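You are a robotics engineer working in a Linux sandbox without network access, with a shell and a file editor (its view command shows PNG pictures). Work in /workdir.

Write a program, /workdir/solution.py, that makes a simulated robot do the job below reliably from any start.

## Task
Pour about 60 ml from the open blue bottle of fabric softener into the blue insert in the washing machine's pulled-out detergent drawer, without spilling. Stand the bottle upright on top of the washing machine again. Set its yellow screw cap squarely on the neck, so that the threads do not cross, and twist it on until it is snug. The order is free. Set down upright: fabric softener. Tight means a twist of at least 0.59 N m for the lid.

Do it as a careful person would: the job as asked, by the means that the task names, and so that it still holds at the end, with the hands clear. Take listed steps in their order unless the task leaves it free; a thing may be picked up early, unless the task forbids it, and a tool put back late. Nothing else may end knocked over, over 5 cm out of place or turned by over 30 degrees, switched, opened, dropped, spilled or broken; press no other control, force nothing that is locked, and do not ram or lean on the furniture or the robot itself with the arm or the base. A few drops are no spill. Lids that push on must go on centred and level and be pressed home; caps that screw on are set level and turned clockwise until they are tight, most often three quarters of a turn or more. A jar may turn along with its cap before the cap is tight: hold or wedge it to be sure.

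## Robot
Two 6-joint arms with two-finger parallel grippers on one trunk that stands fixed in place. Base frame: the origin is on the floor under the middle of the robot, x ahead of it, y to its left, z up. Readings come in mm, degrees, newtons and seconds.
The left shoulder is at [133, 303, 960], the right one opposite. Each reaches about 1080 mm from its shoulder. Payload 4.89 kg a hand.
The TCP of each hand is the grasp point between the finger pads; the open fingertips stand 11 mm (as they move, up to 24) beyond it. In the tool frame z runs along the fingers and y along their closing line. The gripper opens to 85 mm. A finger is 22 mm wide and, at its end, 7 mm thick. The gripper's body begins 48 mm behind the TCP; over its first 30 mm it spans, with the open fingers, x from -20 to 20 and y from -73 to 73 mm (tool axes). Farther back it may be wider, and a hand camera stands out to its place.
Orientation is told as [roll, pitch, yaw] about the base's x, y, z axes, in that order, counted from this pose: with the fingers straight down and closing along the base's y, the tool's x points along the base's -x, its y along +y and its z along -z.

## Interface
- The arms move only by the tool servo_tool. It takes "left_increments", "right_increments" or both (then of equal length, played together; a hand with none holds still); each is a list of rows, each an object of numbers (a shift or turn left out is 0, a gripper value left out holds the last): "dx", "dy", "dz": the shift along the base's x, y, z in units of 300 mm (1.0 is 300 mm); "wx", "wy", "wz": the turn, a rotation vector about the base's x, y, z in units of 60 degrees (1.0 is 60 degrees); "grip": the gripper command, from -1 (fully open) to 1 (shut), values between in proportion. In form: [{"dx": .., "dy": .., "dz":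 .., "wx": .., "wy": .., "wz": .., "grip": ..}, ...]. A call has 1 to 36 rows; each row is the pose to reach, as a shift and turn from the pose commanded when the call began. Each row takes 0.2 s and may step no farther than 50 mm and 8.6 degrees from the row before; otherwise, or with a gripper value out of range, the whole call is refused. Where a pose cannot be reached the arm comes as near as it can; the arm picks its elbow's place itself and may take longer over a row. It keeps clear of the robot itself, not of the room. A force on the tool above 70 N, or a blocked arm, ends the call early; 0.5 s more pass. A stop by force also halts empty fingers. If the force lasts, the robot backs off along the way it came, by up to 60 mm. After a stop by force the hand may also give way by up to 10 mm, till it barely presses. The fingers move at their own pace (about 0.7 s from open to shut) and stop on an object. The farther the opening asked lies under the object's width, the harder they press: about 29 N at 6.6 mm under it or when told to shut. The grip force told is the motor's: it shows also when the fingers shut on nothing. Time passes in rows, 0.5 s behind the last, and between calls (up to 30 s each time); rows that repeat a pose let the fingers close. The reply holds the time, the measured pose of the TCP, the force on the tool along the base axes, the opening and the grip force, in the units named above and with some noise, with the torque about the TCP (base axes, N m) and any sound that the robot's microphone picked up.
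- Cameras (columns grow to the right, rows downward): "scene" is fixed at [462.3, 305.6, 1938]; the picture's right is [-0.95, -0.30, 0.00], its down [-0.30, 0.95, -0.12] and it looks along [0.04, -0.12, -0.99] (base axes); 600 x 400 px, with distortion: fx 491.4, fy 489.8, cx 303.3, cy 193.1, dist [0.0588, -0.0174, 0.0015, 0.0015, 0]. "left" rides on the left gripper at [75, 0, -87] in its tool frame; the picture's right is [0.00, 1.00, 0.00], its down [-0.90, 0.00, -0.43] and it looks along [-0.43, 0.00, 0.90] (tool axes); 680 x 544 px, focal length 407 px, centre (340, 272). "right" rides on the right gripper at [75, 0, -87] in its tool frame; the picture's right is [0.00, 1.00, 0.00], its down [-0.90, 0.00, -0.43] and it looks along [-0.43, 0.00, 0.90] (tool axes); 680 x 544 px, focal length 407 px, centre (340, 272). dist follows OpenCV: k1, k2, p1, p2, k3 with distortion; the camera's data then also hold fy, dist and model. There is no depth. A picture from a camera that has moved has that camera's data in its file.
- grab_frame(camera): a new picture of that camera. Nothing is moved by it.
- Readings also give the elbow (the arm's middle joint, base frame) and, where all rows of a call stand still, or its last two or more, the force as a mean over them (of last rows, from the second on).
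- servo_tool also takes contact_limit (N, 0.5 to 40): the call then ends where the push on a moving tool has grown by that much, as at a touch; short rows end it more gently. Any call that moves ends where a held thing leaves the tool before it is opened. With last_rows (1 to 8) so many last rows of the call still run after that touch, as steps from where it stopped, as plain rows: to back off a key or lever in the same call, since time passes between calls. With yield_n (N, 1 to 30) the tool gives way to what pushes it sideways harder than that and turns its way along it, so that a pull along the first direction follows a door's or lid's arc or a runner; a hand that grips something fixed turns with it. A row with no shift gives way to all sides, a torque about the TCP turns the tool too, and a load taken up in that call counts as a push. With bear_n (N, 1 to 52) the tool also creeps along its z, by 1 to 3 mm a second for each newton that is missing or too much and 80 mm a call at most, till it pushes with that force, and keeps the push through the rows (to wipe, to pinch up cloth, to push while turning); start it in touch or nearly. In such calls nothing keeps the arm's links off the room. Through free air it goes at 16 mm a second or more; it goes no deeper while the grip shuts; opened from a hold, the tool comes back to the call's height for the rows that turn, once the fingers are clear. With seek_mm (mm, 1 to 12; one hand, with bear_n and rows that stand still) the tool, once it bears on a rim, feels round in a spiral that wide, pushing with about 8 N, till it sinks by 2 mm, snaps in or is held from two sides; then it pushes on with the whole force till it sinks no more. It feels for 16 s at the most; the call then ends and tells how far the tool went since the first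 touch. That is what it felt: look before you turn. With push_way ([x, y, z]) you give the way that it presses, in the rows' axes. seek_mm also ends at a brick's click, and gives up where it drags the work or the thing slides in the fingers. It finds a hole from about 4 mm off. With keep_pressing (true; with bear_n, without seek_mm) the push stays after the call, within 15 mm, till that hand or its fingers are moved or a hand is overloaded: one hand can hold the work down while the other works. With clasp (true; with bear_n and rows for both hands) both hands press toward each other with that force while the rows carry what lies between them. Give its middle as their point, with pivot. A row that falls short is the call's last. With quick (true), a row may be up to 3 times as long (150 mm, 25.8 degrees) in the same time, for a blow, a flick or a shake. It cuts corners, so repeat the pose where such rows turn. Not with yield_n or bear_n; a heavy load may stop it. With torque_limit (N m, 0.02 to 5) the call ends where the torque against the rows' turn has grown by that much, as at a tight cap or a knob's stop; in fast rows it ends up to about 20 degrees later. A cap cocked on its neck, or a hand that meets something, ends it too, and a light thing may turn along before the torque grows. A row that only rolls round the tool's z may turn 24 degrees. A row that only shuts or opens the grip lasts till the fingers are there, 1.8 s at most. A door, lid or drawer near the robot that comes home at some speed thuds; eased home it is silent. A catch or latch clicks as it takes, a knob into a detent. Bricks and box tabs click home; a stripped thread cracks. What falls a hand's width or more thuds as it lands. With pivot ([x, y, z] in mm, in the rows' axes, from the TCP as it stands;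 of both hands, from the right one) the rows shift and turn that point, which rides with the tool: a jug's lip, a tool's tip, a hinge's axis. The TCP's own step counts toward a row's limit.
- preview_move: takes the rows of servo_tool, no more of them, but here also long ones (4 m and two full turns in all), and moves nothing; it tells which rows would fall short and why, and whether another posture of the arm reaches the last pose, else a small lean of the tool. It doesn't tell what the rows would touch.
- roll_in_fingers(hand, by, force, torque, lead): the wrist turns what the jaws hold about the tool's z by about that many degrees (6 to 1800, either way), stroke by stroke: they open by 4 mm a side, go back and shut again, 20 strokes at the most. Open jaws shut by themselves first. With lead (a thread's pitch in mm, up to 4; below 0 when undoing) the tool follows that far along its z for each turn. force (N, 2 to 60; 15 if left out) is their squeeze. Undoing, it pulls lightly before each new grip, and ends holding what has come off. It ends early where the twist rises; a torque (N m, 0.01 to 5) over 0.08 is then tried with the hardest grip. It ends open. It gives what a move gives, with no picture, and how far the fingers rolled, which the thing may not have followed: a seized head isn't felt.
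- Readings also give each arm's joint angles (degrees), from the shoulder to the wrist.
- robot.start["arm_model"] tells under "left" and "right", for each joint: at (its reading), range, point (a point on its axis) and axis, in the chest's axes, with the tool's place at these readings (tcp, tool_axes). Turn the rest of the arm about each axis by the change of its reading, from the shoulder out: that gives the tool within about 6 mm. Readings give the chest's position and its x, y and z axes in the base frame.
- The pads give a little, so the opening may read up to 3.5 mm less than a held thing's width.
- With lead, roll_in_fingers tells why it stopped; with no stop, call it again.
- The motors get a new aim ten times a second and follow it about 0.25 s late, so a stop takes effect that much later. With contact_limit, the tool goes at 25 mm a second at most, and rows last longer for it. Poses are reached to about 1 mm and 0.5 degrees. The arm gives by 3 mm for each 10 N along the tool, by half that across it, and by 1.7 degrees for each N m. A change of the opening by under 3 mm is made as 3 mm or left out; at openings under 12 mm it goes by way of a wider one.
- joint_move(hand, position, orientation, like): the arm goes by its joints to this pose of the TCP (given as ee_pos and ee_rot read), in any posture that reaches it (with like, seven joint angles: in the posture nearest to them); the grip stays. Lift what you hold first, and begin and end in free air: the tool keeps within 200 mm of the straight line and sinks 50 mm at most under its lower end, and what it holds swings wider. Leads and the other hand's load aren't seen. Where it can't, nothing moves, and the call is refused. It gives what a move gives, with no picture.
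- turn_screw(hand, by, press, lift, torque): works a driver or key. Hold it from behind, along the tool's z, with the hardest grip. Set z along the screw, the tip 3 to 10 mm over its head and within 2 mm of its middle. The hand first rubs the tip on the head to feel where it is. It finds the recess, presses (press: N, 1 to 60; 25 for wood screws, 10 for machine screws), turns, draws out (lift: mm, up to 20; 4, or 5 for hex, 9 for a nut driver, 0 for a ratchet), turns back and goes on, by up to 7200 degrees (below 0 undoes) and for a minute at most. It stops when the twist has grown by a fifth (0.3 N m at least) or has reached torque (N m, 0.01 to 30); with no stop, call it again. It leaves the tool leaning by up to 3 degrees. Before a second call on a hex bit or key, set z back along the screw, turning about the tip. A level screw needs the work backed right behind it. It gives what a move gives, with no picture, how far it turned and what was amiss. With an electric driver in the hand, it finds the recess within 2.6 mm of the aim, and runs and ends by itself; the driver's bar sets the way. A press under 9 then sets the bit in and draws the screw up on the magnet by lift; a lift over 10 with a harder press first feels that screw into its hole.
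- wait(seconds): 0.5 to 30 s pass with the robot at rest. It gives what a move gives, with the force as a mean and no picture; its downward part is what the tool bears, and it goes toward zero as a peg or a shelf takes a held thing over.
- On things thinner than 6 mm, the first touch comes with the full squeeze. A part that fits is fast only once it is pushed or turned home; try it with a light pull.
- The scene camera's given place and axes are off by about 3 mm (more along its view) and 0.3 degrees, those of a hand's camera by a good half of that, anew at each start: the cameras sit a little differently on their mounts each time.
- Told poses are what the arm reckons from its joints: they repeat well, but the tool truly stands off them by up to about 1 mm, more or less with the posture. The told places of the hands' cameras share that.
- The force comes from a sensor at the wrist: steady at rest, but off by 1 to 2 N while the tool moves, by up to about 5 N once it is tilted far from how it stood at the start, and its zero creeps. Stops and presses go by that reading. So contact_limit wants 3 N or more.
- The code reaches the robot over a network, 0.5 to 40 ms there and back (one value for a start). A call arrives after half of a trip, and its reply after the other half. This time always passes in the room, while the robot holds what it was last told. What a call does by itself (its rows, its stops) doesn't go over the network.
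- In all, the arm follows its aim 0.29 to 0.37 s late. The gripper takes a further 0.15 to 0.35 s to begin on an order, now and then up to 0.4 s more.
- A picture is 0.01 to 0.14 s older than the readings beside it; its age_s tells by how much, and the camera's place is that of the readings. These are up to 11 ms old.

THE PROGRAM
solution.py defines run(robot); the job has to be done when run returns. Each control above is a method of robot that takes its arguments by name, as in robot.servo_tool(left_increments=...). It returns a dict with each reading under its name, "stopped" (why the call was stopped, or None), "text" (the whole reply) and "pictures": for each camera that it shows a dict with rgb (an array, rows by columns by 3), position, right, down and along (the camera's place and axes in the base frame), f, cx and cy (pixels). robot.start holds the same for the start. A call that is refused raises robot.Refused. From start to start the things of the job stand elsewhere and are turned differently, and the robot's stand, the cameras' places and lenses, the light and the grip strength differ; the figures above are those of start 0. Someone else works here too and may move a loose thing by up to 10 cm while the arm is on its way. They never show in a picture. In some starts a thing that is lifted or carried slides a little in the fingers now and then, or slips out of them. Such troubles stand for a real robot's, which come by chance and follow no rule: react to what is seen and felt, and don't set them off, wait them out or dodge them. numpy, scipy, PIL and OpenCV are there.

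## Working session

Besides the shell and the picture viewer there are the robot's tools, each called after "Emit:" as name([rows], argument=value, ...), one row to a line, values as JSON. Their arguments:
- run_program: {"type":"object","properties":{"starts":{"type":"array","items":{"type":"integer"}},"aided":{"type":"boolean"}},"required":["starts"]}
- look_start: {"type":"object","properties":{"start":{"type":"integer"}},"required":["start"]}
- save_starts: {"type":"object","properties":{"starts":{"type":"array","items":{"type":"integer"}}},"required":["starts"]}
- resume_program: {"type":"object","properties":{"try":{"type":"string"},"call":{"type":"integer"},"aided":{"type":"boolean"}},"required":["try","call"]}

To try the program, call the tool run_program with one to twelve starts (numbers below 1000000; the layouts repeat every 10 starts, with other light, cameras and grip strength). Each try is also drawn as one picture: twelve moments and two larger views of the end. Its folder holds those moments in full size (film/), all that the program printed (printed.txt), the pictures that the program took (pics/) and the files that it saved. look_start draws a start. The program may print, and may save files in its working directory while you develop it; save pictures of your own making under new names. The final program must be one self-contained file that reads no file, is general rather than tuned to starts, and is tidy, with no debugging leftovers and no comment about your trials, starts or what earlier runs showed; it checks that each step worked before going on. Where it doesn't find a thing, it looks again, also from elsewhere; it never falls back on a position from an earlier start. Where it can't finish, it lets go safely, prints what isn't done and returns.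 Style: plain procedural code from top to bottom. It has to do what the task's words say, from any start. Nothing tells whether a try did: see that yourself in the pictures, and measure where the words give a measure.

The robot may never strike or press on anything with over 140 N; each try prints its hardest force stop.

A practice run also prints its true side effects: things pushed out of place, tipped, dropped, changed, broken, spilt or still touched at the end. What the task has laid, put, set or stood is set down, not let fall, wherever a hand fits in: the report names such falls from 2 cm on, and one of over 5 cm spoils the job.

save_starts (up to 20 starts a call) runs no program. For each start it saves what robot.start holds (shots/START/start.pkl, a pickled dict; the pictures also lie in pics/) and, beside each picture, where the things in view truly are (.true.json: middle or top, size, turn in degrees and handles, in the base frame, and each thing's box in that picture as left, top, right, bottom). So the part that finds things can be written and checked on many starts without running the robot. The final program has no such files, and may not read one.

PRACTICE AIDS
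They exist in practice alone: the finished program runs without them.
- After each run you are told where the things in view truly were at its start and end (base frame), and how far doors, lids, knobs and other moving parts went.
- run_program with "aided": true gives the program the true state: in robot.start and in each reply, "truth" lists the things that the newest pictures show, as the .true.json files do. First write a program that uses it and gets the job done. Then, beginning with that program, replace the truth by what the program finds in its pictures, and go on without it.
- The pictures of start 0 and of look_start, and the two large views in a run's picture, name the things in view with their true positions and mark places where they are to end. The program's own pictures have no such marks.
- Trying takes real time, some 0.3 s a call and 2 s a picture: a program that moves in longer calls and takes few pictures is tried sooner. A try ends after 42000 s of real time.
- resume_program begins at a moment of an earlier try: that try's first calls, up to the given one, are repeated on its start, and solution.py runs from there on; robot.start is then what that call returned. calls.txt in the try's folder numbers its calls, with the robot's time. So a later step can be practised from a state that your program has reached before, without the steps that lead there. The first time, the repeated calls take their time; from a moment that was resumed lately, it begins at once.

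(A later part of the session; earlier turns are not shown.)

```bash
cd /workdir; ls; ls src dev; wc -l src/*; cat build.sh; cat src/a_*.py src/b_*.py
```

```text
build.sh
dev
pics
runs
shots
solution.py
src
start0
dev:
a.png
alt.py
b.png
crop.py
e1.py
e2.py
e3.py
e4.py
e5.py
e6.py
lib0.py
mock.py
mont.py
nopour.py
ov.py
ov_left.png
ov_right.png
ov_scene.png
showlog.py
simdose.py
simdose2.py
sub.py
t1.py
t10.py
t11.py
t12.py
t13.py
t2.py
t3.py
t4.py
t5.py
t6.py
t7.py
t8.py
t9.py
trace.py
x1.py
x2.py
x3.py
x4.py
x5.py
x6.py
xlib.py

src:
a_base.py
b_see.py
c_plan.py
d_move.py
e_steps.py
f_pour.py
g_cap.py
h_run.py
  298 src/a_base.py
  181 src/b_see.py
  246 src/c_plan.py
  106 src/d_move.py
  196 src/e_steps.py
  156 src/f_pour.py
  112 src/g_cap.py
   71 src/h_run.py
 1366 total
#!/bin/bash
cd /workdir; cat src/[a-h]_*.py "$@" > solution.py; python -m pyflakes solution.py 2>/dev/null; python -c "import ast;ast.parse(open('solution.py').read())"; wc -l solution.py
"""Pour fabric softener into the washing machine's drawer, stand the bottle back and screw its cap on.

One hand (the holder) grips the bottle from the side, pours by rolling and steadies the bottle afterwards.
The other (the capper) works from above: it watches, turns the bottle by its neck if need be, and fits the cap.
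Units are mm, degrees, N and s. Poses are 4 x 4 matrices in the base frame; `w` holds what is known of the world.
"""
import warnings
from itertools import islice
from types import SimpleNamespace

import cv2
import numpy as np
from scipy.optimize import least_squares
from scipy.spatial.transform import Rotation

warnings.filterwarnings('ignore', 'Gimbal lock')     # a level hand has many equal sets of Euler angles

HANDS = ('right', 'left')
UP = np.array([0., 0., 1.])

DOSE = 60.              # ml
TWIST = 0.78            # N m, safely above the 0.59 that counts as tight
TOP = 850.              # height of the washing machine's top
INSERT_FOOT = 741.      # height of the drawer's floor
MOUTH = 237.            # heights over the bottle's foot: the mouth as it shows in pictures,
RIM = 263.              # the rim that the cap meets and the liquid runs over,
NECK = 244.             # and where the neck is gripped from above
CAP_HALF = 18.          # half the cap's height; its frame lies at its middle, with z toward its closed end
CAP_RADIUS = 24.2
CAP_SEAT = 11.          # how far the cap's middle sinks under the rim before the thread takes it
SHORT = 10.             # a grip from above stays this far short of the spot that it is meant for

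# Boxes in the machine's frame: origin under its front left corner, x along the front, y toward the wall.
FURNITURE = np.array([[[0, 0, 0], [1200, 500, TOP]],               # washing machine and dryer
                      [[197, -50, 0], [1200, 0, 815]],             # their dials and doors
                      [[15, -200, 0], [197, -148, 817]],           # the drawer's front and handle
                      [[-3000, -3000, 0], [3000, 3000, 797]],      # the drawer and all else that is low
                      [[-3000, 500, 0], [3000, 3000, 3000]]])      # the wall
MAST = np.array([[-115, -35, 0], [-45, 35, 2000]])                 # on the robot's trunk, in the base frame
# Upright cylinders (x, radius, height) that enclose each loose thing with room to spare.
BULK = {'bottle': [(-23, 42, 215), (23, 42, 215), (0, 28, RIM + 3)], 'cap': [(0, 36, 26)],
        'soap': [(0, 39, 140), (0, 28, 186)]}


class Trouble(Exception):
    """A step did not work out."""


# ---------------------------------------------------------------- geometry

def turn(axis, degrees):
    return Rotation.from_rotvec(np.radians(degrees) * np.asarray(axis, float)).as_matrix()


def pose(position, axes=np.eye(3)):
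    frame = np.eye(4)
    frame[:3, :3], frame[:3, 3] = axes, position
    return frame


def standing(x, y, yaw=0., z=TOP):
    return pose([x, y, z], turn(UP, yaw))


def resting(x, y, yaw=0., tip=0):
    """The cap's pose on the top: upright (tip 0), lying with its closed end toward the yaw (90) or upside down (180)."""
    return pose([x, y, TOP + (CAP_RADIUS if tip == 90 else CAP_HALF)], turn(UP, yaw) @ turn([0, 1, 0], tip))


def tip_of(frame):
    return np.degrees(np.arccos(np.clip(frame[2, 2], -1, 1)))


def lies(cap):
    return 45 < tip_of(cap) < 135


def yaw_of(frame):
    return np.degrees(np.arctan2(frame[1, 0], frame[0, 0]))


def place(frames, points):
    """Points given in each of the frames, in the frames' parent."""
    return np.asarray(points, float) @ np.swapaxes(frames[..., :3, :3], -1, -2) + frames[..., None, :3, 3]


def raised(frame, height):
    return pose(height * UP) @ frame


def backed(tool, distance):
    """The tool's pose drawn back along its fingers."""
    return tool @ pose([0, 0, -distance])


def from_above(position, yaw, lean=0.):
    """A pose with the fingers down, leaning toward the yaw that the hand's camera faces."""
    return pose(position, turn(UP, yaw) @ turn([0, 1, 0], 180 - lean))


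def difference(a, b):
    """Shift and rotation vector that lead from pose a to pose b."""
    return b[:3, 3] - a[:3, 3], np.degrees(Rotation.from_matrix(b[:3, :3] @ a[:3, :3].T).as_rotvec())


def distance(a, b):
    return np.linalg.norm(a[:3, 3] - b[:3, 3])


def between(a, b, parts):
    """Poses at these parts of the straight way from a to b."""
    shift, rotation = difference(a, b)
    frames = np.tile(a, (len(parts), 1, 1))
    frames[:, :3, :3] = turn(np.outer(parts, rotation), 1) @ a[:3, :3]
    frames[:, :3, 3] += np.outer(parts, shift)
    return frames


def eased(steps):
    """Parts of a way, from rest to rest, none of which is longer than the steps-th part."""
    count = int(np.pi / 2 * steps) + 1
    return (1 - np.cos(np.pi * np.arange(1, count + 1) / count)) / 2


def route(*poses, step=45.):
    """Poses on straight lines through the given ones, at most step mm and a sixth as many degrees apart."""
    legs = []
    for a, b in zip(poses, poses[1:]):
        shift, rotation = np.linalg.norm(difference(a, b), axis=1)
        legs.append(between(a, b, eased(max(shift, 6 * rotation) / step)))
    return np.concatenate(legs)


def rings(sections, squareness=1., count=24):
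    """Points on level ovals, each given as (height, half length, half width)."""
    angle = np.linspace(0, 2 * np.pi, count, endpoint=False)
    x, y = (np.sign(v) * np.abs(v) ** (1 / squareness) for v in (np.cos(angle), np.sin(angle)))
    return np.vstack([np.column_stack([a * x, b * y, np.full(count, z)]) for z, a, b in sections])


SIDE_GRIP = pose([-10, 0, 110], [[0, 0, 1], [0, -1, 0], [1, 0, 0]])    # the holder's tool in the bottle's frame
BOTTLE_HULL = rings([(0, 56, 33), (70, 56, 33), (135, 56, 33), (195, 56, 33), (230, 23, 23), (RIM, 23, 23)], 1.3, 12)
CAP_HULL = rings([(z, CAP_RADIUS, CAP_RADIUS) for z in (-CAP_HALF, CAP_HALF)], count=8)
HULLS = {'bottle': BOTTLE_HULL, 'cap': CAP_HULL}


# ---------------------------------------------------------------- the arms

SHOULDER = np.array([60., -420., 960.])     # of the right arm; the left arm is its mirror image
UPPER_ARM, FOREARM, WRIST_SIDE, WRIST_LINK, HAND_LENGTH = 425., 392., 134., 100., 242.
JOINT_LIMITS = np.array([[-165, -90, 20, -60, 22, -170], [165, 105, 146, 265, 135, 170]])
# Spheres (x, y, z, radius) round the gripper and its camera, in the tool's frame.
HAND_SPHERES = np.array([[0, 0, -95, 46], [85, 0, -100, 34], [-50, 0, -75, 28], [0, 48, -40, 28], [0, -48, -40, 28],
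                         [0, 44, 2, 15], [0, -44, 2, 15]], float)
TRUNK_END, FOREARM_END, WRIST_END = 7, 12, 17       # where these parts end in the list of an arm's spheres


def mirror(hand):
    return np.array([1., 1. if hand == 'right' else -1., 1.])


def dot(a, b):
    return (a * b).sum(-1)


def joints_for(hand, tools, wrist):
    """Joint angles for tool poses, elbow up, NaN where out of reach. wrist is the sign of the fifth joint."""
    tools = np.asarray(tools).reshape(-1, 4, 4)
    x, z, tcp = (tools[:, :3, k] * mirror(hand) for k in (0, 2, 3))
    centre = tcp - HAND_LENGTH * z - SHOULDER
    with np.errstate(invalid='ignore', divide='ignore'):
        pan = np.arctan2(centre[:, 1], centre[:, 0]) - np.arcsin(WRIST_SIDE / np.hypot(centre[:, 0], centre[:, 1]))
        out = np.column_stack([np.cos(pan), np.sin(pan), 0 * pan])
        side = np.cross(UP, out)
        bend = wrist * np.arccos(dot(z, side))
        link = np.cross(z, side) / np.sin(bend)[:, None]
        end = centre - WRIST_LINK * link
        far, high = dot(end, out), end[:, 2]
        elbow = np.arccos((far ** 2 + high ** 2 - UPPER_ARM ** 2 - FOREARM ** 2) / (2 * UPPER_ARM * FOREARM))
        lift = np.arctan2(far, high) - np.arctan2(FOREARM * np.sin(elbow), UPPER_ARM + FOREARM * np.cos(elbow))
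        nod = (lift + elbow - np.arctan2(-link[:, 2], dot(link, out)) + 1.3) % (2 * np.pi) - 1.3
        roll = np.arctan2(-dot(x, np.cross(z, link)), -dot(x, link))
    return np.degrees(np.column_stack([pan, lift, elbow, nod, bend, roll]))


def arm_spheres(hand, joints, load=()):
    """Centres (one set for each row of joints) and radii of spheres round the arm, its hand and the load."""
    pan, lift, elbow, nod, bend, roll = np.radians(np.atleast_2d(joints)).T[:, :, None]
    out = np.hstack([np.cos(pan), np.sin(pan), 0 * pan])
    side = np.cross(UP, out)
    upper, fore, link, across = (out * np.sin(a) + UP * np.cos(a) for a in
                                 (lift, lift + elbow, lift + elbow - nod + np.pi / 2, lift + elbow - nod + np.pi))
    z = across * np.sin(bend) + side * np.cos(bend)
    x = -link * np.cos(roll) - np.cross(z, link) * np.sin(roll)
    knee = SHOULDER + UPPER_ARM * upper
    end = knee + FOREARM * fore
    centre = end + WRIST_SIDE * side + WRIST_LINK * link
    spheres = [(SHOULDER + 0 * z, 90), (SHOULDER - 100 * UP + 0 * z, 90)]
    spheres += [(SHOULDER + 138 * side + t * UPPER_ARM * upper, 78) for t in (0, .25, .5, .75, 1)]
    spheres += [(knee + 7 * side + t * FOREARM * fore, r) for t, r in ((0, 75), (.2, 60), (.4, 60), (.6, 60), (.8, 60))]
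    spheres += [(end - 5 * side, 65), (end + WRIST_SIDE * side - 12 * link, 65), (centre - 12 * z, 63),
                (centre + 50 * z, 55), (centre + 100 * z, 55)]
    x, z, tcp = x * mirror(hand), z * mirror(hand), (centre + HAND_LENGTH * z) * mirror(hand)
    carried = np.vstack([HAND_SPHERES, *load])
    centres = np.concatenate([np.stack([c for c, _ in spheres], 1) * mirror(hand),
                              tcp[:, None] + carried[:, :3] @ np.stack([x, np.cross(z, x), z], 1)], 1)
    return centres, np.r_[[r for _, r in spheres], carried[:, 3]]


def tools_for(hand, joints):
    """The tool's pose for each row of joints, from where the ends of its axes and its origin go."""
    points = arm_spheres(hand, joints, [np.eye(4)])[0][:, -4:]
    return np.array([pose(ends[3], (ends[:3] - ends[3]).T) for ends in points])


def load_of(hull, grip, margin):
    """Spheres round a held thing, in the tool's frame. grip is the tool's pose in the thing's frame."""
    return [np.column_stack([place(np.linalg.inv(grip), hull), np.full(len(hull), margin)])]


def sphere_gap(a, b):
    """Least gap between two sets of spheres, for each row of the first."""
    square = dot(a[0], a[0])[:, :, None] + dot(b[0], b[0])[:, None] - 2 * a[0] @ np.swapaxes(b[0], 1, 2)
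    return (np.sqrt(np.abs(square)) - a[1][:, None] - b[1]).min((1, 2))


def box_gap(points, box):
    beyond = np.maximum(box[0] - points, points - box[1])
    return np.linalg.norm(np.maximum(beyond, 0), axis=-1) + np.minimum(beyond.max(-1), 0)


def room_round(w, hand, joints, things, load=()):
    """For each row of joints, the room that the arm keeps from the furniture, the things and itself."""
    centres, radii = arm_spheres(hand, joints, load)
    local = place(np.linalg.inv(w.machine), centres)
    gaps = [box_gap(local, box) for box in FURNITURE] + [box_gap(centres, MAST)]
    for name, frame in things.items():
        for x, radius, height in BULK[name]:
            offset = centres - place(frame, [[x, 0, 0]])
            aside, above = np.hypot(offset[..., 0], offset[..., 1]) - radius, offset[..., 2] - height
            gaps.append(np.hypot(np.maximum(aside, 0), np.maximum(above, 0)))
    room = (np.min(gaps, 0) - radii)[:, TRUNK_END - 3:].min(1)
    for near, far in ((TRUNK_END, FOREARM_END), (FOREARM_END, WRIST_END)):
        room = np.minimum(room, sphere_gap((centres[:, :near], radii[:near]), (centres[:, far:], radii[far:])))
    return room


def clearance(w, hand, joints, things, load=()):
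    """The room round the arm or its distance from joint limits and singular postures, whichever is less."""
    angles = np.array(joints)
    angles[:, 4] = np.abs(angles[:, 4])
    slack = 3 * np.minimum(angles - JOINT_LIMITS[0], JOINT_LIMITS[1] - angles).min(1)
    slopes = np.radians(np.cumsum(angles[:, 1:4] * [1, 1, -1], 1) + [0, 0, 90])
    reach = np.sin(slopes) @ [UPPER_ARM, FOREARM, WRIST_LINK]
    return np.nan_to_num(np.min([room_round(w, hand, joints, things, load), slack, reach - 100], 0), nan=-1000.)


def swept(hand, joints, load=()):
    """All the spheres that an arm passes through, as one set."""
    centres, radii = arm_spheres(hand, joints, load)
    return centres.reshape(1, -1, 3), np.tile(radii, len(centres))


def other(hand):
    return 'left' if hand == 'right' else 'right'


def without(w, *names):
    """The things on the top that are in the way, leaving out those named."""
    return {name: frame for name, frame in w.things.items() if name in BULK and name not in names}


def tool_of(w, hand):
    axes = Rotation.from_euler('xyz', w.reply[hand + '_ee_rot'], degrees=True).as_matrix()
    return pose(w.reply[hand + '_ee_pos'], axes @ np.diag([-1., 1., -1.]))


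def joints_of(w, hand):
    return np.delete(w.reply[hand + '_joint angles'], 2)[None]


def wrist_of(w, hand):
    return np.sign(joints_of(w, hand)[0, 4])


def body_of(w, hand):
    return arm_spheres(hand, joints_of(w, hand))


def is_holding(w, hand):
    return w.reply[hand + '_finger_gap'] > 20 and w.reply[hand + '_grasp_force'] > 8


def busy_arm(w, hand):
    """The other arm's spheres if it holds something and so cannot make way for this hand, else None."""
    return body_of(w, other(hand)) if is_holding(w, other(hand)) else None


# ---------------------------------------------------------------- seeing

# For each thing: range of hue, least saturation, least brightness, height of its frame, and its outline.
LOOKS = {
    'bottle': ((216, 250), .40, .03, TOP, np.vstack([rings([(MOUTH, 21.8, 21.8)]), rings(
        [(2, 49.5, 19), (40, 51.5, 21), (130, 54.6, 28.5), (150, 55, 30.7), (170, 54, 30.8)], 1.3)])),
    'cap': ((33, 64), .50, .20, TOP + CAP_HALF, rings([(-18, 24.2, 24.2), (17.5, 23.5, 23.5)], count=60)),
    'soap': ((85, 160), .18, .10, TOP, rings([(2, 29, 29), (128, 28.5, 28.5)])),
    'insert': ((190, 216), .30, .08, INSERT_FOOT, rings([(12, 54, 54), (50, 55, 55)], 3.5, 32)),
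}
COMPASS = rings([(0, 1, 1)], count=32)[:, :2].T


def project(picture, points):
    offset = np.asarray(points) - picture['position']
    depth = np.maximum(offset @ picture['along'], 1.)
    x, y = (np.clip(offset @ picture[axis] / depth, -1.5, 1.5) for axis in ('right', 'down'))
    k1, k2, p1, p2, k3 = picture.get('dist', np.zeros(5))
    r2 = x * x + y * y
    gain = 1 + r2 * (k1 + r2 * (k2 + r2 * k3))
    x, y = x * gain + 2 * p1 * x * y + p2 * (r2 + 2 * x * x), y * gain + p1 * (r2 + 2 * y * y) + 2 * p2 * x * y
    return np.stack([picture['cx'] + picture['f'] * x, picture['cy'] + picture.get('fy', picture['f']) * y], -1)


def on_level(picture, pixel, z):
    """The point at height z that a pixel shows, lens distortion aside."""
    x, y = (np.asarray(pixel) - [picture['cx'], picture['cy']]) / picture['f']
    ray = x * np.array(picture['right']) + y * np.array(picture['down']) + picture['along']
    return picture['position'] + ray * (z - picture['position'][2]) / ray[2]


def pixels_per_mm(picture, point):
    return picture['f'] / max((point - np.array(picture['position'])) @ picture['along'], 30.)


def outline_mask(picture, points, grow=0):
    mask = np.zeros(picture['rgb'].shape[:2], np.uint8)
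    cv2.fillConvexPoly(mask, cv2.convexHull(np.round(project(picture, points)).astype(np.int32)), 1)
    return cv2.dilate(mask, np.ones((2 * grow + 1, 2 * grow + 1), np.uint8)) > 0


def hsv_of(picture):
    smooth = cv2.GaussianBlur(np.asarray(picture['rgb'], np.float32) / 255, (3, 3), 0)
    return cv2.split(cv2.cvtColor(smooth, cv2.COLOR_RGB2HSV))


def colour_mask(picture, name):
    (low, high), least_saturation, least_value = LOOKS[name][:3]
    hue, saturation, value = hsv_of(picture)
    mask = (hue > low) & (hue < high) & (saturation > least_saturation) & (value > least_value)
    return cv2.morphologyEx(mask.astype(np.uint8), cv2.MORPH_OPEN, np.ones((3, 3), np.uint8)) > 0


def fit_outline(picture, mask, shape, frame_for, guesses):
    """Fit a shape's convex outline to a mask. frame_for makes the shape's pose from the numbers sought.

    Returns the pose and the share of the outline that agrees with the mask.
    """
    hull = cv2.convexHull(np.argwhere(mask)[:, ::-1].astype(np.int32))[:, 0]
    reach = hull @ COMPASS
    tips = hull[reach.argmax(0)]
    whole = ((tips > 1) & (tips < np.array(mask.shape[::-1]) - 2)).all(1)

    def misfit(numbers):
        return whole * ((project(picture, place(frame_for(numbers), shape)) @ COMPASS).max(0) - reach.max(0) - .5)

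    rough = [least_squares(misfit, guess, loss='soft_l1', f_scale=2., max_nfev=25).x for guess in guesses]
    best = min((least_squares(misfit, start, loss='cauchy', max_nfev=25) for start in rough), key=lambda fit: fit.cost)
    frame = frame_for(best.x)
    tolerance = 1.2 + 1.5 * pixels_per_mm(picture, place(frame, shape).mean(0))
    return frame, np.mean(whole & (np.abs(best.fun) < tolerance))


def plausible(w, name, frame):
    """Whether a thing of this kind can be at this place."""
    if w.machine is None:
        return np.hypot(*frame[:2, 3]) < 1200
    x, y = (np.linalg.inv(w.machine) @ frame)[:2, 3]
    return (20 < x < 200 and -150 < y < 20) if name == 'insert' else (0 < x < 800 and 0 < y < 500)


def cap_from(w, picture, blob, x, y):
    """The pose and fit of a cap at rest: its outline tells if it lies, and its dark inside which end is open."""
    shape, (hue, saturation, value) = LOOKS['cap'][4], hsv_of(picture)
    span = 1 + 2 * int(10 * pixels_per_mm(picture, resting(x, y)[:3, 3]))
    near = cv2.dilate(blob.astype(np.uint8), np.ones((span, span))) > 0
    whole = near & (hue > 33) & (hue < 64) & (saturation > .3)      # the wall looks pale from a steep angle
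    whole = cv2.morphologyEx(whole.astype(np.uint8), cv2.MORPH_OPEN, np.ones((3, 3), np.uint8)) > 0
    on_end = fit_outline(picture, whole, shape, lambda n: resting(*n), [(x, y)])
    lying = fit_outline(picture, whole, shape, lambda n: resting(*n, 90), [(x, y, yaw) for yaw in (0, 60, 120)])
    cap, share = lying if lying[1] > on_end[1] + .12 else on_end
    facing = cap[:3, 2] @ (picture['position'] - cap[:3, 3])
    end = outline_mask(picture, place(cap, rings([(np.sign(facing) * CAP_HALF, 15, 15)])))
    if end.any() and abs(facing) > 40:
        reverse = (np.median(value[end]) < .5 * np.percentile(value[blob], 90)) == (facing > 0)
    else:
        reverse = w.things.get('cap', cap)[:3, 2] @ cap[:3, 2] < 0
    return cap @ pose([0, 0, 0], turn([1, 0, 0], 180 * reverse)), share


def sightings(w, picture, name):
    """Poses at which a picture shows the thing, each with the share of its outline that fits, the best first."""
    foot, shape = LOOKS[name][3:]
    mask = colour_mask(picture, name)
    if name == 'cap' and 'bottle' in w.things:
        mask &= ~outline_mask(picture, place(w.things['bottle'], LOOKS['bottle'][4]), 2)
    middle = foot + .6 * shape[:, 2].max()
    scale = picture['f'] / max(picture['position'][2] - middle, 100.)
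    bridge = 1 + 2 * int(scale * (40 if name == 'soap' else 4))
    count, labels, _, _ = cv2.connectedComponentsWithStats(cv2.dilate(mask.astype(np.uint8), np.ones((bridge, bridge))))
    found = []
    for label in range(1, count):
        blob = mask & (labels == label)
        if blob.sum() < 40:
            continue
        x, y, _ = on_level(picture, np.argwhere(blob).mean(0)[::-1], middle)
        if blob.sum() < .15 * outline_mask(picture, place(standing(x, y, 0, foot), shape)).sum():
            continue
        guesses = [(x, y, yaw) for yaw in {'bottle': (0, 60, 120), 'insert': (0, 30, 60)}.get(name, (0,))]
        frame, share = (cap_from(w, picture, blob, x, y) if name == 'cap'
                        else fit_outline(picture, blob, shape, lambda n: standing(*n, foot), guesses))
        if share > .4 and plausible(w, name, frame):
            found.append((share, frame))
    return sorted(found, key=lambda sighting: -sighting[0])


def machine_from(picture, insert):
    """The machine's frame and how well it fits, from the front and left edges of its top beside the insert."""
    span = np.arange(-700., 700., 2.)
    x, y = np.meshgrid(insert[0, 3] + span, insert[1, 3] + span)
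    pixels = project(picture, np.stack([x, y, np.full_like(x, TOP)], -1)).astype(np.float32)
    _, saturation, value = hsv_of(picture)
    white = np.log(value * (1 - saturation) + .05)
    plan = cv2.remap(white, pixels[..., 0], pixels[..., 1], cv2.INTER_LINEAR, borderValue=np.nan)
    front, left = np.arange(10., 560., 14.), np.arange(10., 460., 14.)
    edge = np.vstack([np.column_stack([front, 0 * front]), np.column_stack([0 * left, left])])
    inward = np.repeat([[0., 8.], [8., 0.]], [len(front), len(left)], 0)
    corners = -np.mgrid[70:146:4, -112:1:4].reshape(2, -1).T
    best = (-1., None)
    for yaw in np.arange(0., 360., 1.5):
        axes = turn(UP, yaw)[:2, :2]
        inner, outer = (np.round(((corners[:, None] + edge + k * inward) @ axes.T - span[0]) / 2).astype(int)
                        for k in (1, -1))
        step = plan[inner[..., 1], inner[..., 0]] - plan[outer[..., 1], outer[..., 0]]
        score = np.nan_to_num(np.tanh(step / .4)).mean(1)
        if score.max() > best[0]:
            best = (score.max(), standing(*(insert[:2, 3] + axes @ corners[score.argmax()]), yaw, 0))
    return best


def best_sighting(w, pictures, name, least=.4):
    found = [sighting for picture in pictures for sighting in sightings(w, picture, name) if sighting[0] > least]
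    return max(found, key=lambda sighting: sighting[0])[1] if found else None


def mouth_in(picture, bottle):
    """The middle of the bottle's mouth, from the edge of the dark disc that it shows; None if there is no such disc."""
    ring, radii = rings([(0, 1, 1)], count=60), np.arange(14., 29., .2)
    centre = place(bottle, [[0, 0, MOUTH]])[0]
    brightness = np.log(hsv_of(picture)[2] + .1)
    for _ in range(2):
        pixels = project(picture, centre + ring[:, None] * radii[:, None]).astype(np.float32)
        profile = cv2.remap(brightness, pixels[..., 0], pixels[..., 1], cv2.INTER_LINEAR)
        edge = (centre + ring * radii[3:-3][(profile[:, 6:] - profile[:, :-6]).argmax(1), None])[:, :2]
        fit = least_squares(lambda n: np.linalg.norm(edge - n[:2], axis=1) - n[2], [*centre[:2], 21.],
                            loss='cauchy', f_scale=.3)
        centre[:2] = fit.x[:2]
    return centre if np.mean(np.abs(fit.fun) < .8) > .6 and abs(fit.x[2] - 21.3) < 1.8 else None


def held_thing_in(picture, name, expected, frame_for):
    """The pose of a thing near its expected pose, with the three freedoms of frame_for; None if it is not there."""
    shape = LOOKS[name][4]
    grow = int(25 * pixels_per_mm(picture, place(expected, shape).mean(0)))
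    mask = colour_mask(picture, name) & outline_mask(picture, place(expected, shape), grow)
    if mask.sum() < 200:
        return None
    frame, share = fit_outline(picture, mask, shape, lambda n: expected @ frame_for(n), [np.zeros(3)])
    return frame if share > .45 else None
```

```bash
cd /workdir; cat src/c_*.py src/d_*.py
```

```text
# ---------------------------------------------------------------- planning

TILTS = np.arange(0., 111., 5.)
APPROACH = 125.         # a hand starts this far from its grip
CARRY = 25.             # the holder carries the bottle this high over the top,
HOP = 19.               # and a hand from above moves a thing this high over it
LEANS = (0, 20, 35, -20, -35, 45, -45)      # a hand from above may lean to reach farther or past an obstacle


def room_for(w, hand, joints, things, load=(), avoid=None):
    """The clearance at each row of joints, also from the spheres to avoid."""
    room = clearance(w, hand, joints, things, load)
    return room if avoid is None else np.fmin(room, sphere_gap(arm_spheres(hand, joints, load), avoid))


def room_at(w, hand, wrist, tools, things, load=(), avoid=None):
    """The joints for tool poses and the clearance at each."""
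    joints = joints_for(hand, tools, wrist)
    return joints, room_for(w, hand, joints, things, load, avoid)


def stays_clear(room):
    """Whether the room along a way is enough: as much as at its ends, and growing if it begins in a tight place."""
    least = max(min(0, room[0], room[-1]), -15)
    return np.all(room >= np.minimum(least, room[0] + 2 * np.arange(len(room))) - 3)


def way_between(w, hand, wrist, start, goal, things, load=(), avoid=None, step=45.):
    """Rows of joints that take the tool from start to goal straight, over the things or by a point aside. Else None."""
    def detours():
        yield []
        for height in (1050, 1190, 1270):
            yield [raised(end, height - end[2, 3]) for end in (start, goal) if end[2, 3] < height - 10]
        shifts = sorted(np.mgrid[-240:241:80, -240:241:80, 0:241:80].reshape(3, -1).T, key=np.linalg.norm)
        points = np.array([pose(shift) for shift in shifts]) @ between(start, goal, [.5])
        yield from points[room_at(w, hand, wrist, points, things, load, avoid)[1] > 5][:30, None]

    for detour in detours():
        joints, room = room_at(w, hand, wrist, [start, *route(start, *detour, goal, step=step)], things, load, avoid)
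        if np.abs(np.diff(joints, axis=0)).max() < 40 and stays_clear(room):
            return joints[1:]
    return None


def joint_route(hand, a, b):
    """Rows of joints on the straight line from a to b, so close together that the tool can step from one to the next."""
    tools = tools_for(hand, np.linspace(a, b, 21))
    steps = np.linalg.norm([difference(*pair) for pair in zip(tools, tools[1:])], axis=2) / [44, 7.5]
    return a + np.outer(eased(20 * steps.max()), b - a)


def joint_way(w, hand, goal, things, avoid):
    """Rows of joints that take an empty hand to the goal's joints by way of one of many scattered postures. Else None.

    If the wrist has to change to its other posture, it does so there, by its bend alone.
    """
    def is_clear(a, b):
        return stays_clear(room_for(w, hand, np.linspace(a, b, 3 + int(np.abs(b - a).max() / 3)), things, (), avoid))

    start, rng = joints_of(w, hand)[0], np.random.default_rng(0)
    if room_for(w, hand, goal[None], things, (), avoid)[0] < -15:
        return None
    firsts = start + rng.random((4000, 1)) * (goal - start) + rng.normal(0, [30, 25, 25, 50, 35, 50], (4000, 6))
    firsts[:, 4] = np.sign(start[4]) * (np.abs(firsts[:, 4]) if start[4] * goal[4] > 0 else 32)
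    seconds = firsts * [1, 1, 1, 1, np.sign(start[4] * goal[4]), 1]
    room = np.minimum(*(room_for(w, hand, joints, things, (), avoid) for joints in (firsts, seconds)))
    length = (np.abs(firsts - start) + np.abs(goal - seconds)) @ [3, 3, 2, 1, 1, .5]
    for k in np.argsort(length):
        if room[k] > 25 and is_clear(goal, seconds[k]) and is_clear(start, firsts[k]):
            return np.vstack([joint_route(hand, start, firsts[k]), seconds[k], joint_route(hand, seconds[k], goal)])
    return None


def way_to(w, hand, goal, things, wrist, avoid, load=(), step=45.):
    """Rows of joints that take a hand from where it is to a goal, a load without swinging it. None if there are none."""
    way = None
    if wrist_of(w, hand) == wrist:
        way = way_between(w, hand, wrist, tool_of(w, hand), goal, things, load, avoid, step)
    if way is None and not load:
        way = joint_way(w, hand, joints_for(hand, goal, wrist)[0], things, avoid)
    return way


def grips_from_above(w, hand, spot, things, avoid=None, leans=(0,), least=0, yaws=range(0, 360, 15)):
    """Clear poses for gripping at a spot from above, the most comfortable first."""
    for lean in leans:
        grips = backed(np.array([from_above(spot, yaw, lean) for yaw in yaws]), SHORT)
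        joints, room = room_at(w, hand, 1, grips, things, (), avoid)
        room = np.minimum(room, room_at(w, hand, 1, backed(grips, APPROACH), things, (), avoid)[1])
        order = np.argsort(np.abs(joints[:, 5]) / 10 - np.minimum(room, 10))
        yield from grips[order][room[order] >= least]


def pouring_pose(pour, tilt):
    """The bottle's pose at a tilt, with its lip over the aim."""
    axes = turn(UP, pour.yaw) @ turn([1, 0, 0], -pour.side * tilt)
    lip = np.r_[pour.aim[:2] - 8 * pour.side * turn(UP, pour.yaw)[:2, 1], np.interp(tilt, TILTS, pour.heights)]
    return pose(lip - axes @ [0, 21 * pour.side, RIM], axes)


def pouring_aim(w):
    """The middle of that part of the insert which is not under the machine's front."""
    x, y = (np.linalg.inv(w.machine) @ w.things['insert'])[:2, 3]
    return place(w.machine, [[x, min(y, (y - 58) / 2), 0]])[0]


def pour_options(w, holder):
    """Ways for a hand to pour, each with the lowest lip heights that keep everything clear, the best first."""
    load, things, options = load_of(BOTTLE_HULL, SIDE_GRIP, 16), without(w, 'bottle'), []
    for yaw in yaw_of(w.machine) + np.arange(0, 360, 15):
        for side, wrist in ((1, -1), (-1, -1), (1, 1), (-1, 1)):
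            pour = SimpleNamespace(holder=holder, wrist=wrist, yaw=yaw, side=side, aim=pouring_aim(w), heights=0 * TILTS)
            bottles = np.array([pouring_pose(pour, tilt) for tilt in TILTS])
            pour.heights += 825 - place(bottles, BOTTLE_HULL)[..., 2].min(1)
            for _ in range(12):
                tools = bottles @ SIDE_GRIP
                tools[:, 2, 3] += pour.heights
                joints = joints_for(holder, tools, wrist)
                if not np.abs(joints[0, 5]) < 90:
                    break
                room = clearance(w, holder, joints, things, load)
                if room.min() >= 0:
                    pour.heights[TILTS >= 85] = pour.heights[TILTS >= 85].max()
                    pour.heights = np.maximum.accumulate(pour.heights[::-1])[::-1]
                    pour.cost = pour.heights[-1] + np.abs(joints[:, 2] - 100).max() - min(np.abs(joints[:, 4]).min(), 45)
                    options.append(pour)
                    break
                pour.heights += 8 * (room < 0)
    return sorted(options, key=lambda option: option.cost)


def station_room(w, pour, bottles):
    """For bottles standing so, the room for the holder to grip them from the side and the capper from above."""
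    capper, things = other(pour.holder), without(w, 'bottle')
    shoulder = SHOULDER * mirror(capper)
    necks = np.array([from_above(foot + RIM * UP, np.degrees(np.arctan2(*(foot - shoulder)[1::-1])))
                      for foot in bottles[:, :3, 3]])
    room = np.full(len(bottles), 30.)
    for back in (0, APPROACH):
        holding = joints_for(pour.holder, backed(bottles @ SIDE_GRIP, back), pour.wrist)
        capping = joints_for(capper, backed(necks, back), 1)
        room = np.min([room, clearance(w, pour.holder, holding, things), clearance(w, capper, capping, things),
                       sphere_gap(arm_spheres(pour.holder, holding), arm_spheres(capper, capping))], 0)
    for frame in things.values():
        room = np.minimum(room, np.linalg.norm(bottles[:, :2, 3] - frame[:2, 3], axis=1) - 125)
    return np.nan_to_num(room, nan=-1000.)


def leads_to_pour(w, pour, bottle):
    """Whether the holder can carry the bottle between this place and the insert."""
    return way_between(w, pour.holder, pour.wrist, raised(bottle, CARRY) @ SIDE_GRIP, pouring_pose(pour, 0) @ SIDE_GRIP,
                       without(w, 'bottle'), load_of(BOTTLE_HULL, SIDE_GRIP, 10)) is not None


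def stations(w, pour, near, reaches=((0,), LEANS, ())):
    """Places well within the top where the holder can stand the bottle and the capper close it, the best first.

    They leave the capper room to take the cap with one of the given sets of leans; an empty set asks for none.
    """
    bottles = np.array([w.machine @ standing(x, y, yaw) for x in range(90, 491, 40) for y in range(120, 341, 36)
                        for yaw in range(0, 360, 15)])
    room = station_room(w, pour, bottles)
    twist = np.degrees(np.arccos(np.clip(bottles[:, :3, 0] @ turn(UP, pour.yaw)[:, 0], -1, 1)))
    order = np.argsort(np.linalg.norm(bottles[:, :2, 3] - near[:2], axis=1) / 25 + twist / 6 - room)
    for leans in reaches:
        for bottle in bottles[order][room[order] >= 0][:100]:
            holder = arm_spheres(pour.holder, joints_for(pour.holder, bottle @ SIDE_GRIP, pour.wrist))
            grips = grips_from_above(w, other(pour.holder), w.things['cap'][:3, 3],
                                     dict(without(w, 'cap'), bottle=bottle), holder, leans, least=3)
            if (not leans or next(grips, None) is not None) and leads_to_pour(w, pour, bottle):
                yield bottle


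def pour_sweep(pour):
    joints = joints_for(pour.holder, [pouring_pose(pour, tilt) @ SIDE_GRIP for tilt in TILTS[::2]], pour.wrist)
    return swept(pour.holder, joints, load_of(BOTTLE_HULL, SIDE_GRIP, 25))


def watch_poses(w, pour):
    """Poses from which the capper's camera sees the insert and the bottle's neck, clear of the pouring arm."""
    capper, mouth = other(pour.holder), pour.yaw + 90 * pour.side
    choices = [(off, far, z) for off in range(-135, 136, 15) for far in (90, 130, 170, 210) for z in (990, 1050, 1110)]
    tools = np.array([from_above(pour.aim + turn(UP, mouth + off) @ [far, 0, z], mouth + off + 180)
                      for off, far, z in choices])
    _, room = room_at(w, capper, 1, tools, without(w, 'bottle'), (), pour_sweep(pour))
    behind_front = place(np.linalg.inv(w.machine) @ tools, [[75, 0, -87]])[:, 0, 1]
    cost = np.abs(choices) @ [.2, 1, 1] + 3 * np.maximum(behind_front + 20, 0)
    order = np.argsort(cost)
    return tools[order][room[order] >= 5]


def choose_pour(w):
    """The holder and its way of pouring: the best that has a station on the top to go with it."""
    options = [option for hand in HANDS for option in pour_options(w, hand)[:8]]
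    for pour in options:
        watch = watch_poses(w, pour)
        pour.cost += distance(watch[0], pose(pour.aim + 800 * UP)) / 4 if len(watch) else 200
    for leans in ((0,), LEANS, ()):
        for pour in sorted(options, key=lambda option: option.cost):
            if next(stations(w, pour, pour.aim, [leans]), None) is not None:
                return pour
    raise Trouble('found no way to reach both the bottle and the insert')


def cap_grips(w, hands, cap, leans, least=0):
    """Each hand's clear grips on a resting cap. A lying one is taken round its wall or across its ends."""
    yaws = yaw_of(cap[:, 2:]) + np.arange(0, 360, 90) if lies(cap) else range(0, 360, 15)
    return [(hand, grip) for hand in hands
            for grip in grips_from_above(w, hand, cap[:3, 3], without(w, 'cap'), busy_arm(w, hand), leans, least, yaws)]


def readiness(w, hands, cap):
    """A score for a resting cap: being upright counts most, then whether the next step is within reach."""
    if tip_of(cap) < 45:
        next_step = cap_grips(w, [other(w.pour.holder)], cap, (0,), 10)
    else:
        next_step = [grip for _, grip in cap_grips(w, hands, cap, (45, -45), 2)
                     if not lies(cap) or grip[:3, 2] @ cap[:3, 2] < -.5]
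    return (2 if next_step else bool(cap_grips(w, hands, cap, (0,), 5))) - round(tip_of(cap) / 30)


def cap_moves(w, hands):
    """Moves (hand, grip, target) of the cap to free spots, those that leave it readiest first.

    A hand that takes the cap leaning by 45 degrees and sets it down leaning the other way gives it a quarter turn.
    """
    cap, things, scores, moves = w.things['cap'], without(w, 'cap'), {}, []
    spots = place(w.machine, [[x, y, TOP + CAP_HALF] for x in range(120, 481, 60) for y in range(120, 361, 80)])
    spots = [spot for spot in spots if all(np.hypot(*(spot - frame[:3, 3])[:2]) > 118 for frame in things.values())]
    for hand in hands:
        shifts = [(lean, lean) for lean in LEANS if cap_grips(w, [hand], cap, (lean,))][:2]
        for lean, end_lean in shifts + ([(45, -45), (-45, 45)] if tip_of(cap) > 45 else []):
            ends = [end for spot in spots
                    for end in grips_from_above(w, hand, spot, things, busy_arm(w, hand), (end_lean,), 0, range(0, 360, 30))]
            for _, grip in cap_grips(w, [hand], cap, (lean,))[:4]:
                for end in ends:
                    target = end @ np.linalg.inv(grip) @ cap
                    target[2, 3] = TOP + (CAP_RADIUS if lies(target) else CAP_HALF)
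                    key = tuple(target[:3, 2:].round(1).flat)
                    if key not in scores:
                        scores[key] = readiness(w, hands, target)
                    effort = np.linalg.norm(difference(grip, end), axis=1) @ [1, 2] + 3 * abs(lean)
                    moves.append((effort - 2000 * scores[key], hand, grip, target))
    return [move[1:] for move in sorted(moves, key=lambda move: move[0])]


# ---------------------------------------------------------------- moving

OPEN, SHUT = -1., 1.


def increments(start, path):
    names = ('dx', 'dy', 'dz', 'wx', 'wy', 'wz')
    steps = (difference(start, frame) for frame in path)
    return [dict(zip(names, np.r_[shift / 300, rotation / 60].tolist())) for shift, rotation in steps]


def servo(w, hand, rows, **options):
    """Play rows with one hand. Returns why the call was stopped, if it was."""
    w.reply = w.robot.servo_tool(**{hand + '_increments': rows}, **options)
    return w.reply['stopped']


def follow(w, hand, path, **options):
    for first in range(0, len(path), 36):
        part = path[first:first + 36]
        stopped = servo(w, hand, increments(tool_of(w, hand), part), **options)
        shift, rotation = difference(tool_of(w, hand), part[-1])
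        if stopped or np.linalg.norm(shift) > 8 or np.linalg.norm(rotation) > 4:
            raise Trouble(stopped or f'the {hand} hand fell short of its goal')


def go_along(w, hand, way):
    """Follow rows of joints. Where the wrist changes its posture, a joint move takes it through."""
    for leg in np.split(way, np.flatnonzero(np.diff(np.sign(way[:, 4]))) + 1):
        tools = tools_for(hand, leg)
        if np.sign(leg[0, 4]) != wrist_of(w, hand):
            angles = Rotation.from_matrix(tools[0, :3, :3] @ np.diag([-1., 1., -1.])).as_euler('xyz', degrees=True)
            w.reply = w.robot.joint_move(hand=hand, position=tools[0, :3, 3].tolist(), orientation=angles.tolist(),
                                         like=np.insert(leg[0], 2, 0).tolist())
            if np.abs(joints_of(w, hand) - leg[0]).max() > 10:
                raise Trouble(f'the {hand} wrist did not turn over')
        follow(w, hand, tools)


def go_straight(w, hand, goal, step=25., **options):
    path = route(tool_of(w, hand), goal, step=step)
    make_way(w, other(hand), swept(hand, joints_for(hand, path, wrist_of(w, hand))))
    follow(w, hand, path, **options)


def set_grip(w, hand, grip):
    """Open or shut the fingers and return their gap."""
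    servo(w, hand, [{'grip': grip}])
    return w.reply[hand + '_finger_gap']


def look(w, *cameras):
    return [w.robot.grab_frame(camera=camera)['pictures'][camera] for camera in cameras]


def make_way(w, hand, passing):
    """Move an idle hand to the nearest place that is clear of the spheres that the other arm is to pass through."""
    if not sphere_gap(body_of(w, hand), passing)[0] < -10:
        return
    if is_holding(w, hand):
        raise Trouble('the arms are in each other\'s way')
    start, wrist = tool_of(w, hand), wrist_of(w, hand)
    shifts = sorted(np.mgrid[-640:401:80, -720:721:80, 0:361:120].reshape(3, -1).T, key=np.linalg.norm)
    goals = np.array([pose(shift) @ start for shift in shifts])
    joints, room = room_at(w, hand, wrist, goals, without(w))
    free = (goal for goal, row in zip(goals[room > 10], joints[room > 10])
            if sphere_gap(arm_spheres(hand, row), passing)[0] > 20)
    for goal in islice(free, 12):
        way = way_to(w, hand, goal, without(w), wrist, body_of(w, other(hand)))
        if way is not None:
            return go_along(w, hand, way)
    raise Trouble(f'the {hand} hand has no room to make way')


def travel(w, hand, goal, things, wrist=1, load=(), step=45.):
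    """Move a hand through free air to a goal, with the other hand making way if it has to."""
    for avoid in (body_of(w, other(hand)), busy_arm(w, hand)):
        way = way_to(w, hand, goal, things, wrist, avoid, load, step)
        if way is not None:
            make_way(w, other(hand), swept(hand, way, load))
            return go_along(w, hand, way)
    raise Trouble(f'the {hand} hand has no clear way to its goal')


def touch_down(w, hand, height):
    """Lower a held thing until it is borne; the TCP should then be at about this height."""
    for _ in range(4):
        start = tool_of(w, hand)
        depth = min(start[2, 3] - height + 8, 54)
        stopped = servo(w, hand, increments(start, [raised(start, -d) for d in np.arange(1.5, depth, 1.5)]),
                        contact_limit=4)
        if not is_holding(w, hand):
            raise Trouble('the held thing slipped out')
        if stopped and (tool_of(w, hand)[2, 3] < height + 3 or distance(start, tool_of(w, hand)) < 2.5):
            del w.lifted[hand]
            return
        height = min(height, tool_of(w, hand)[2, 3] - 2)
    raise Trouble('felt no support under the held thing')


def withdraw(w, hand):
    """Open a hand and draw it back from what it held."""
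    set_grip(w, hand, OPEN)
    go_straight(w, hand, backed(tool_of(w, hand), APPROACH))
```

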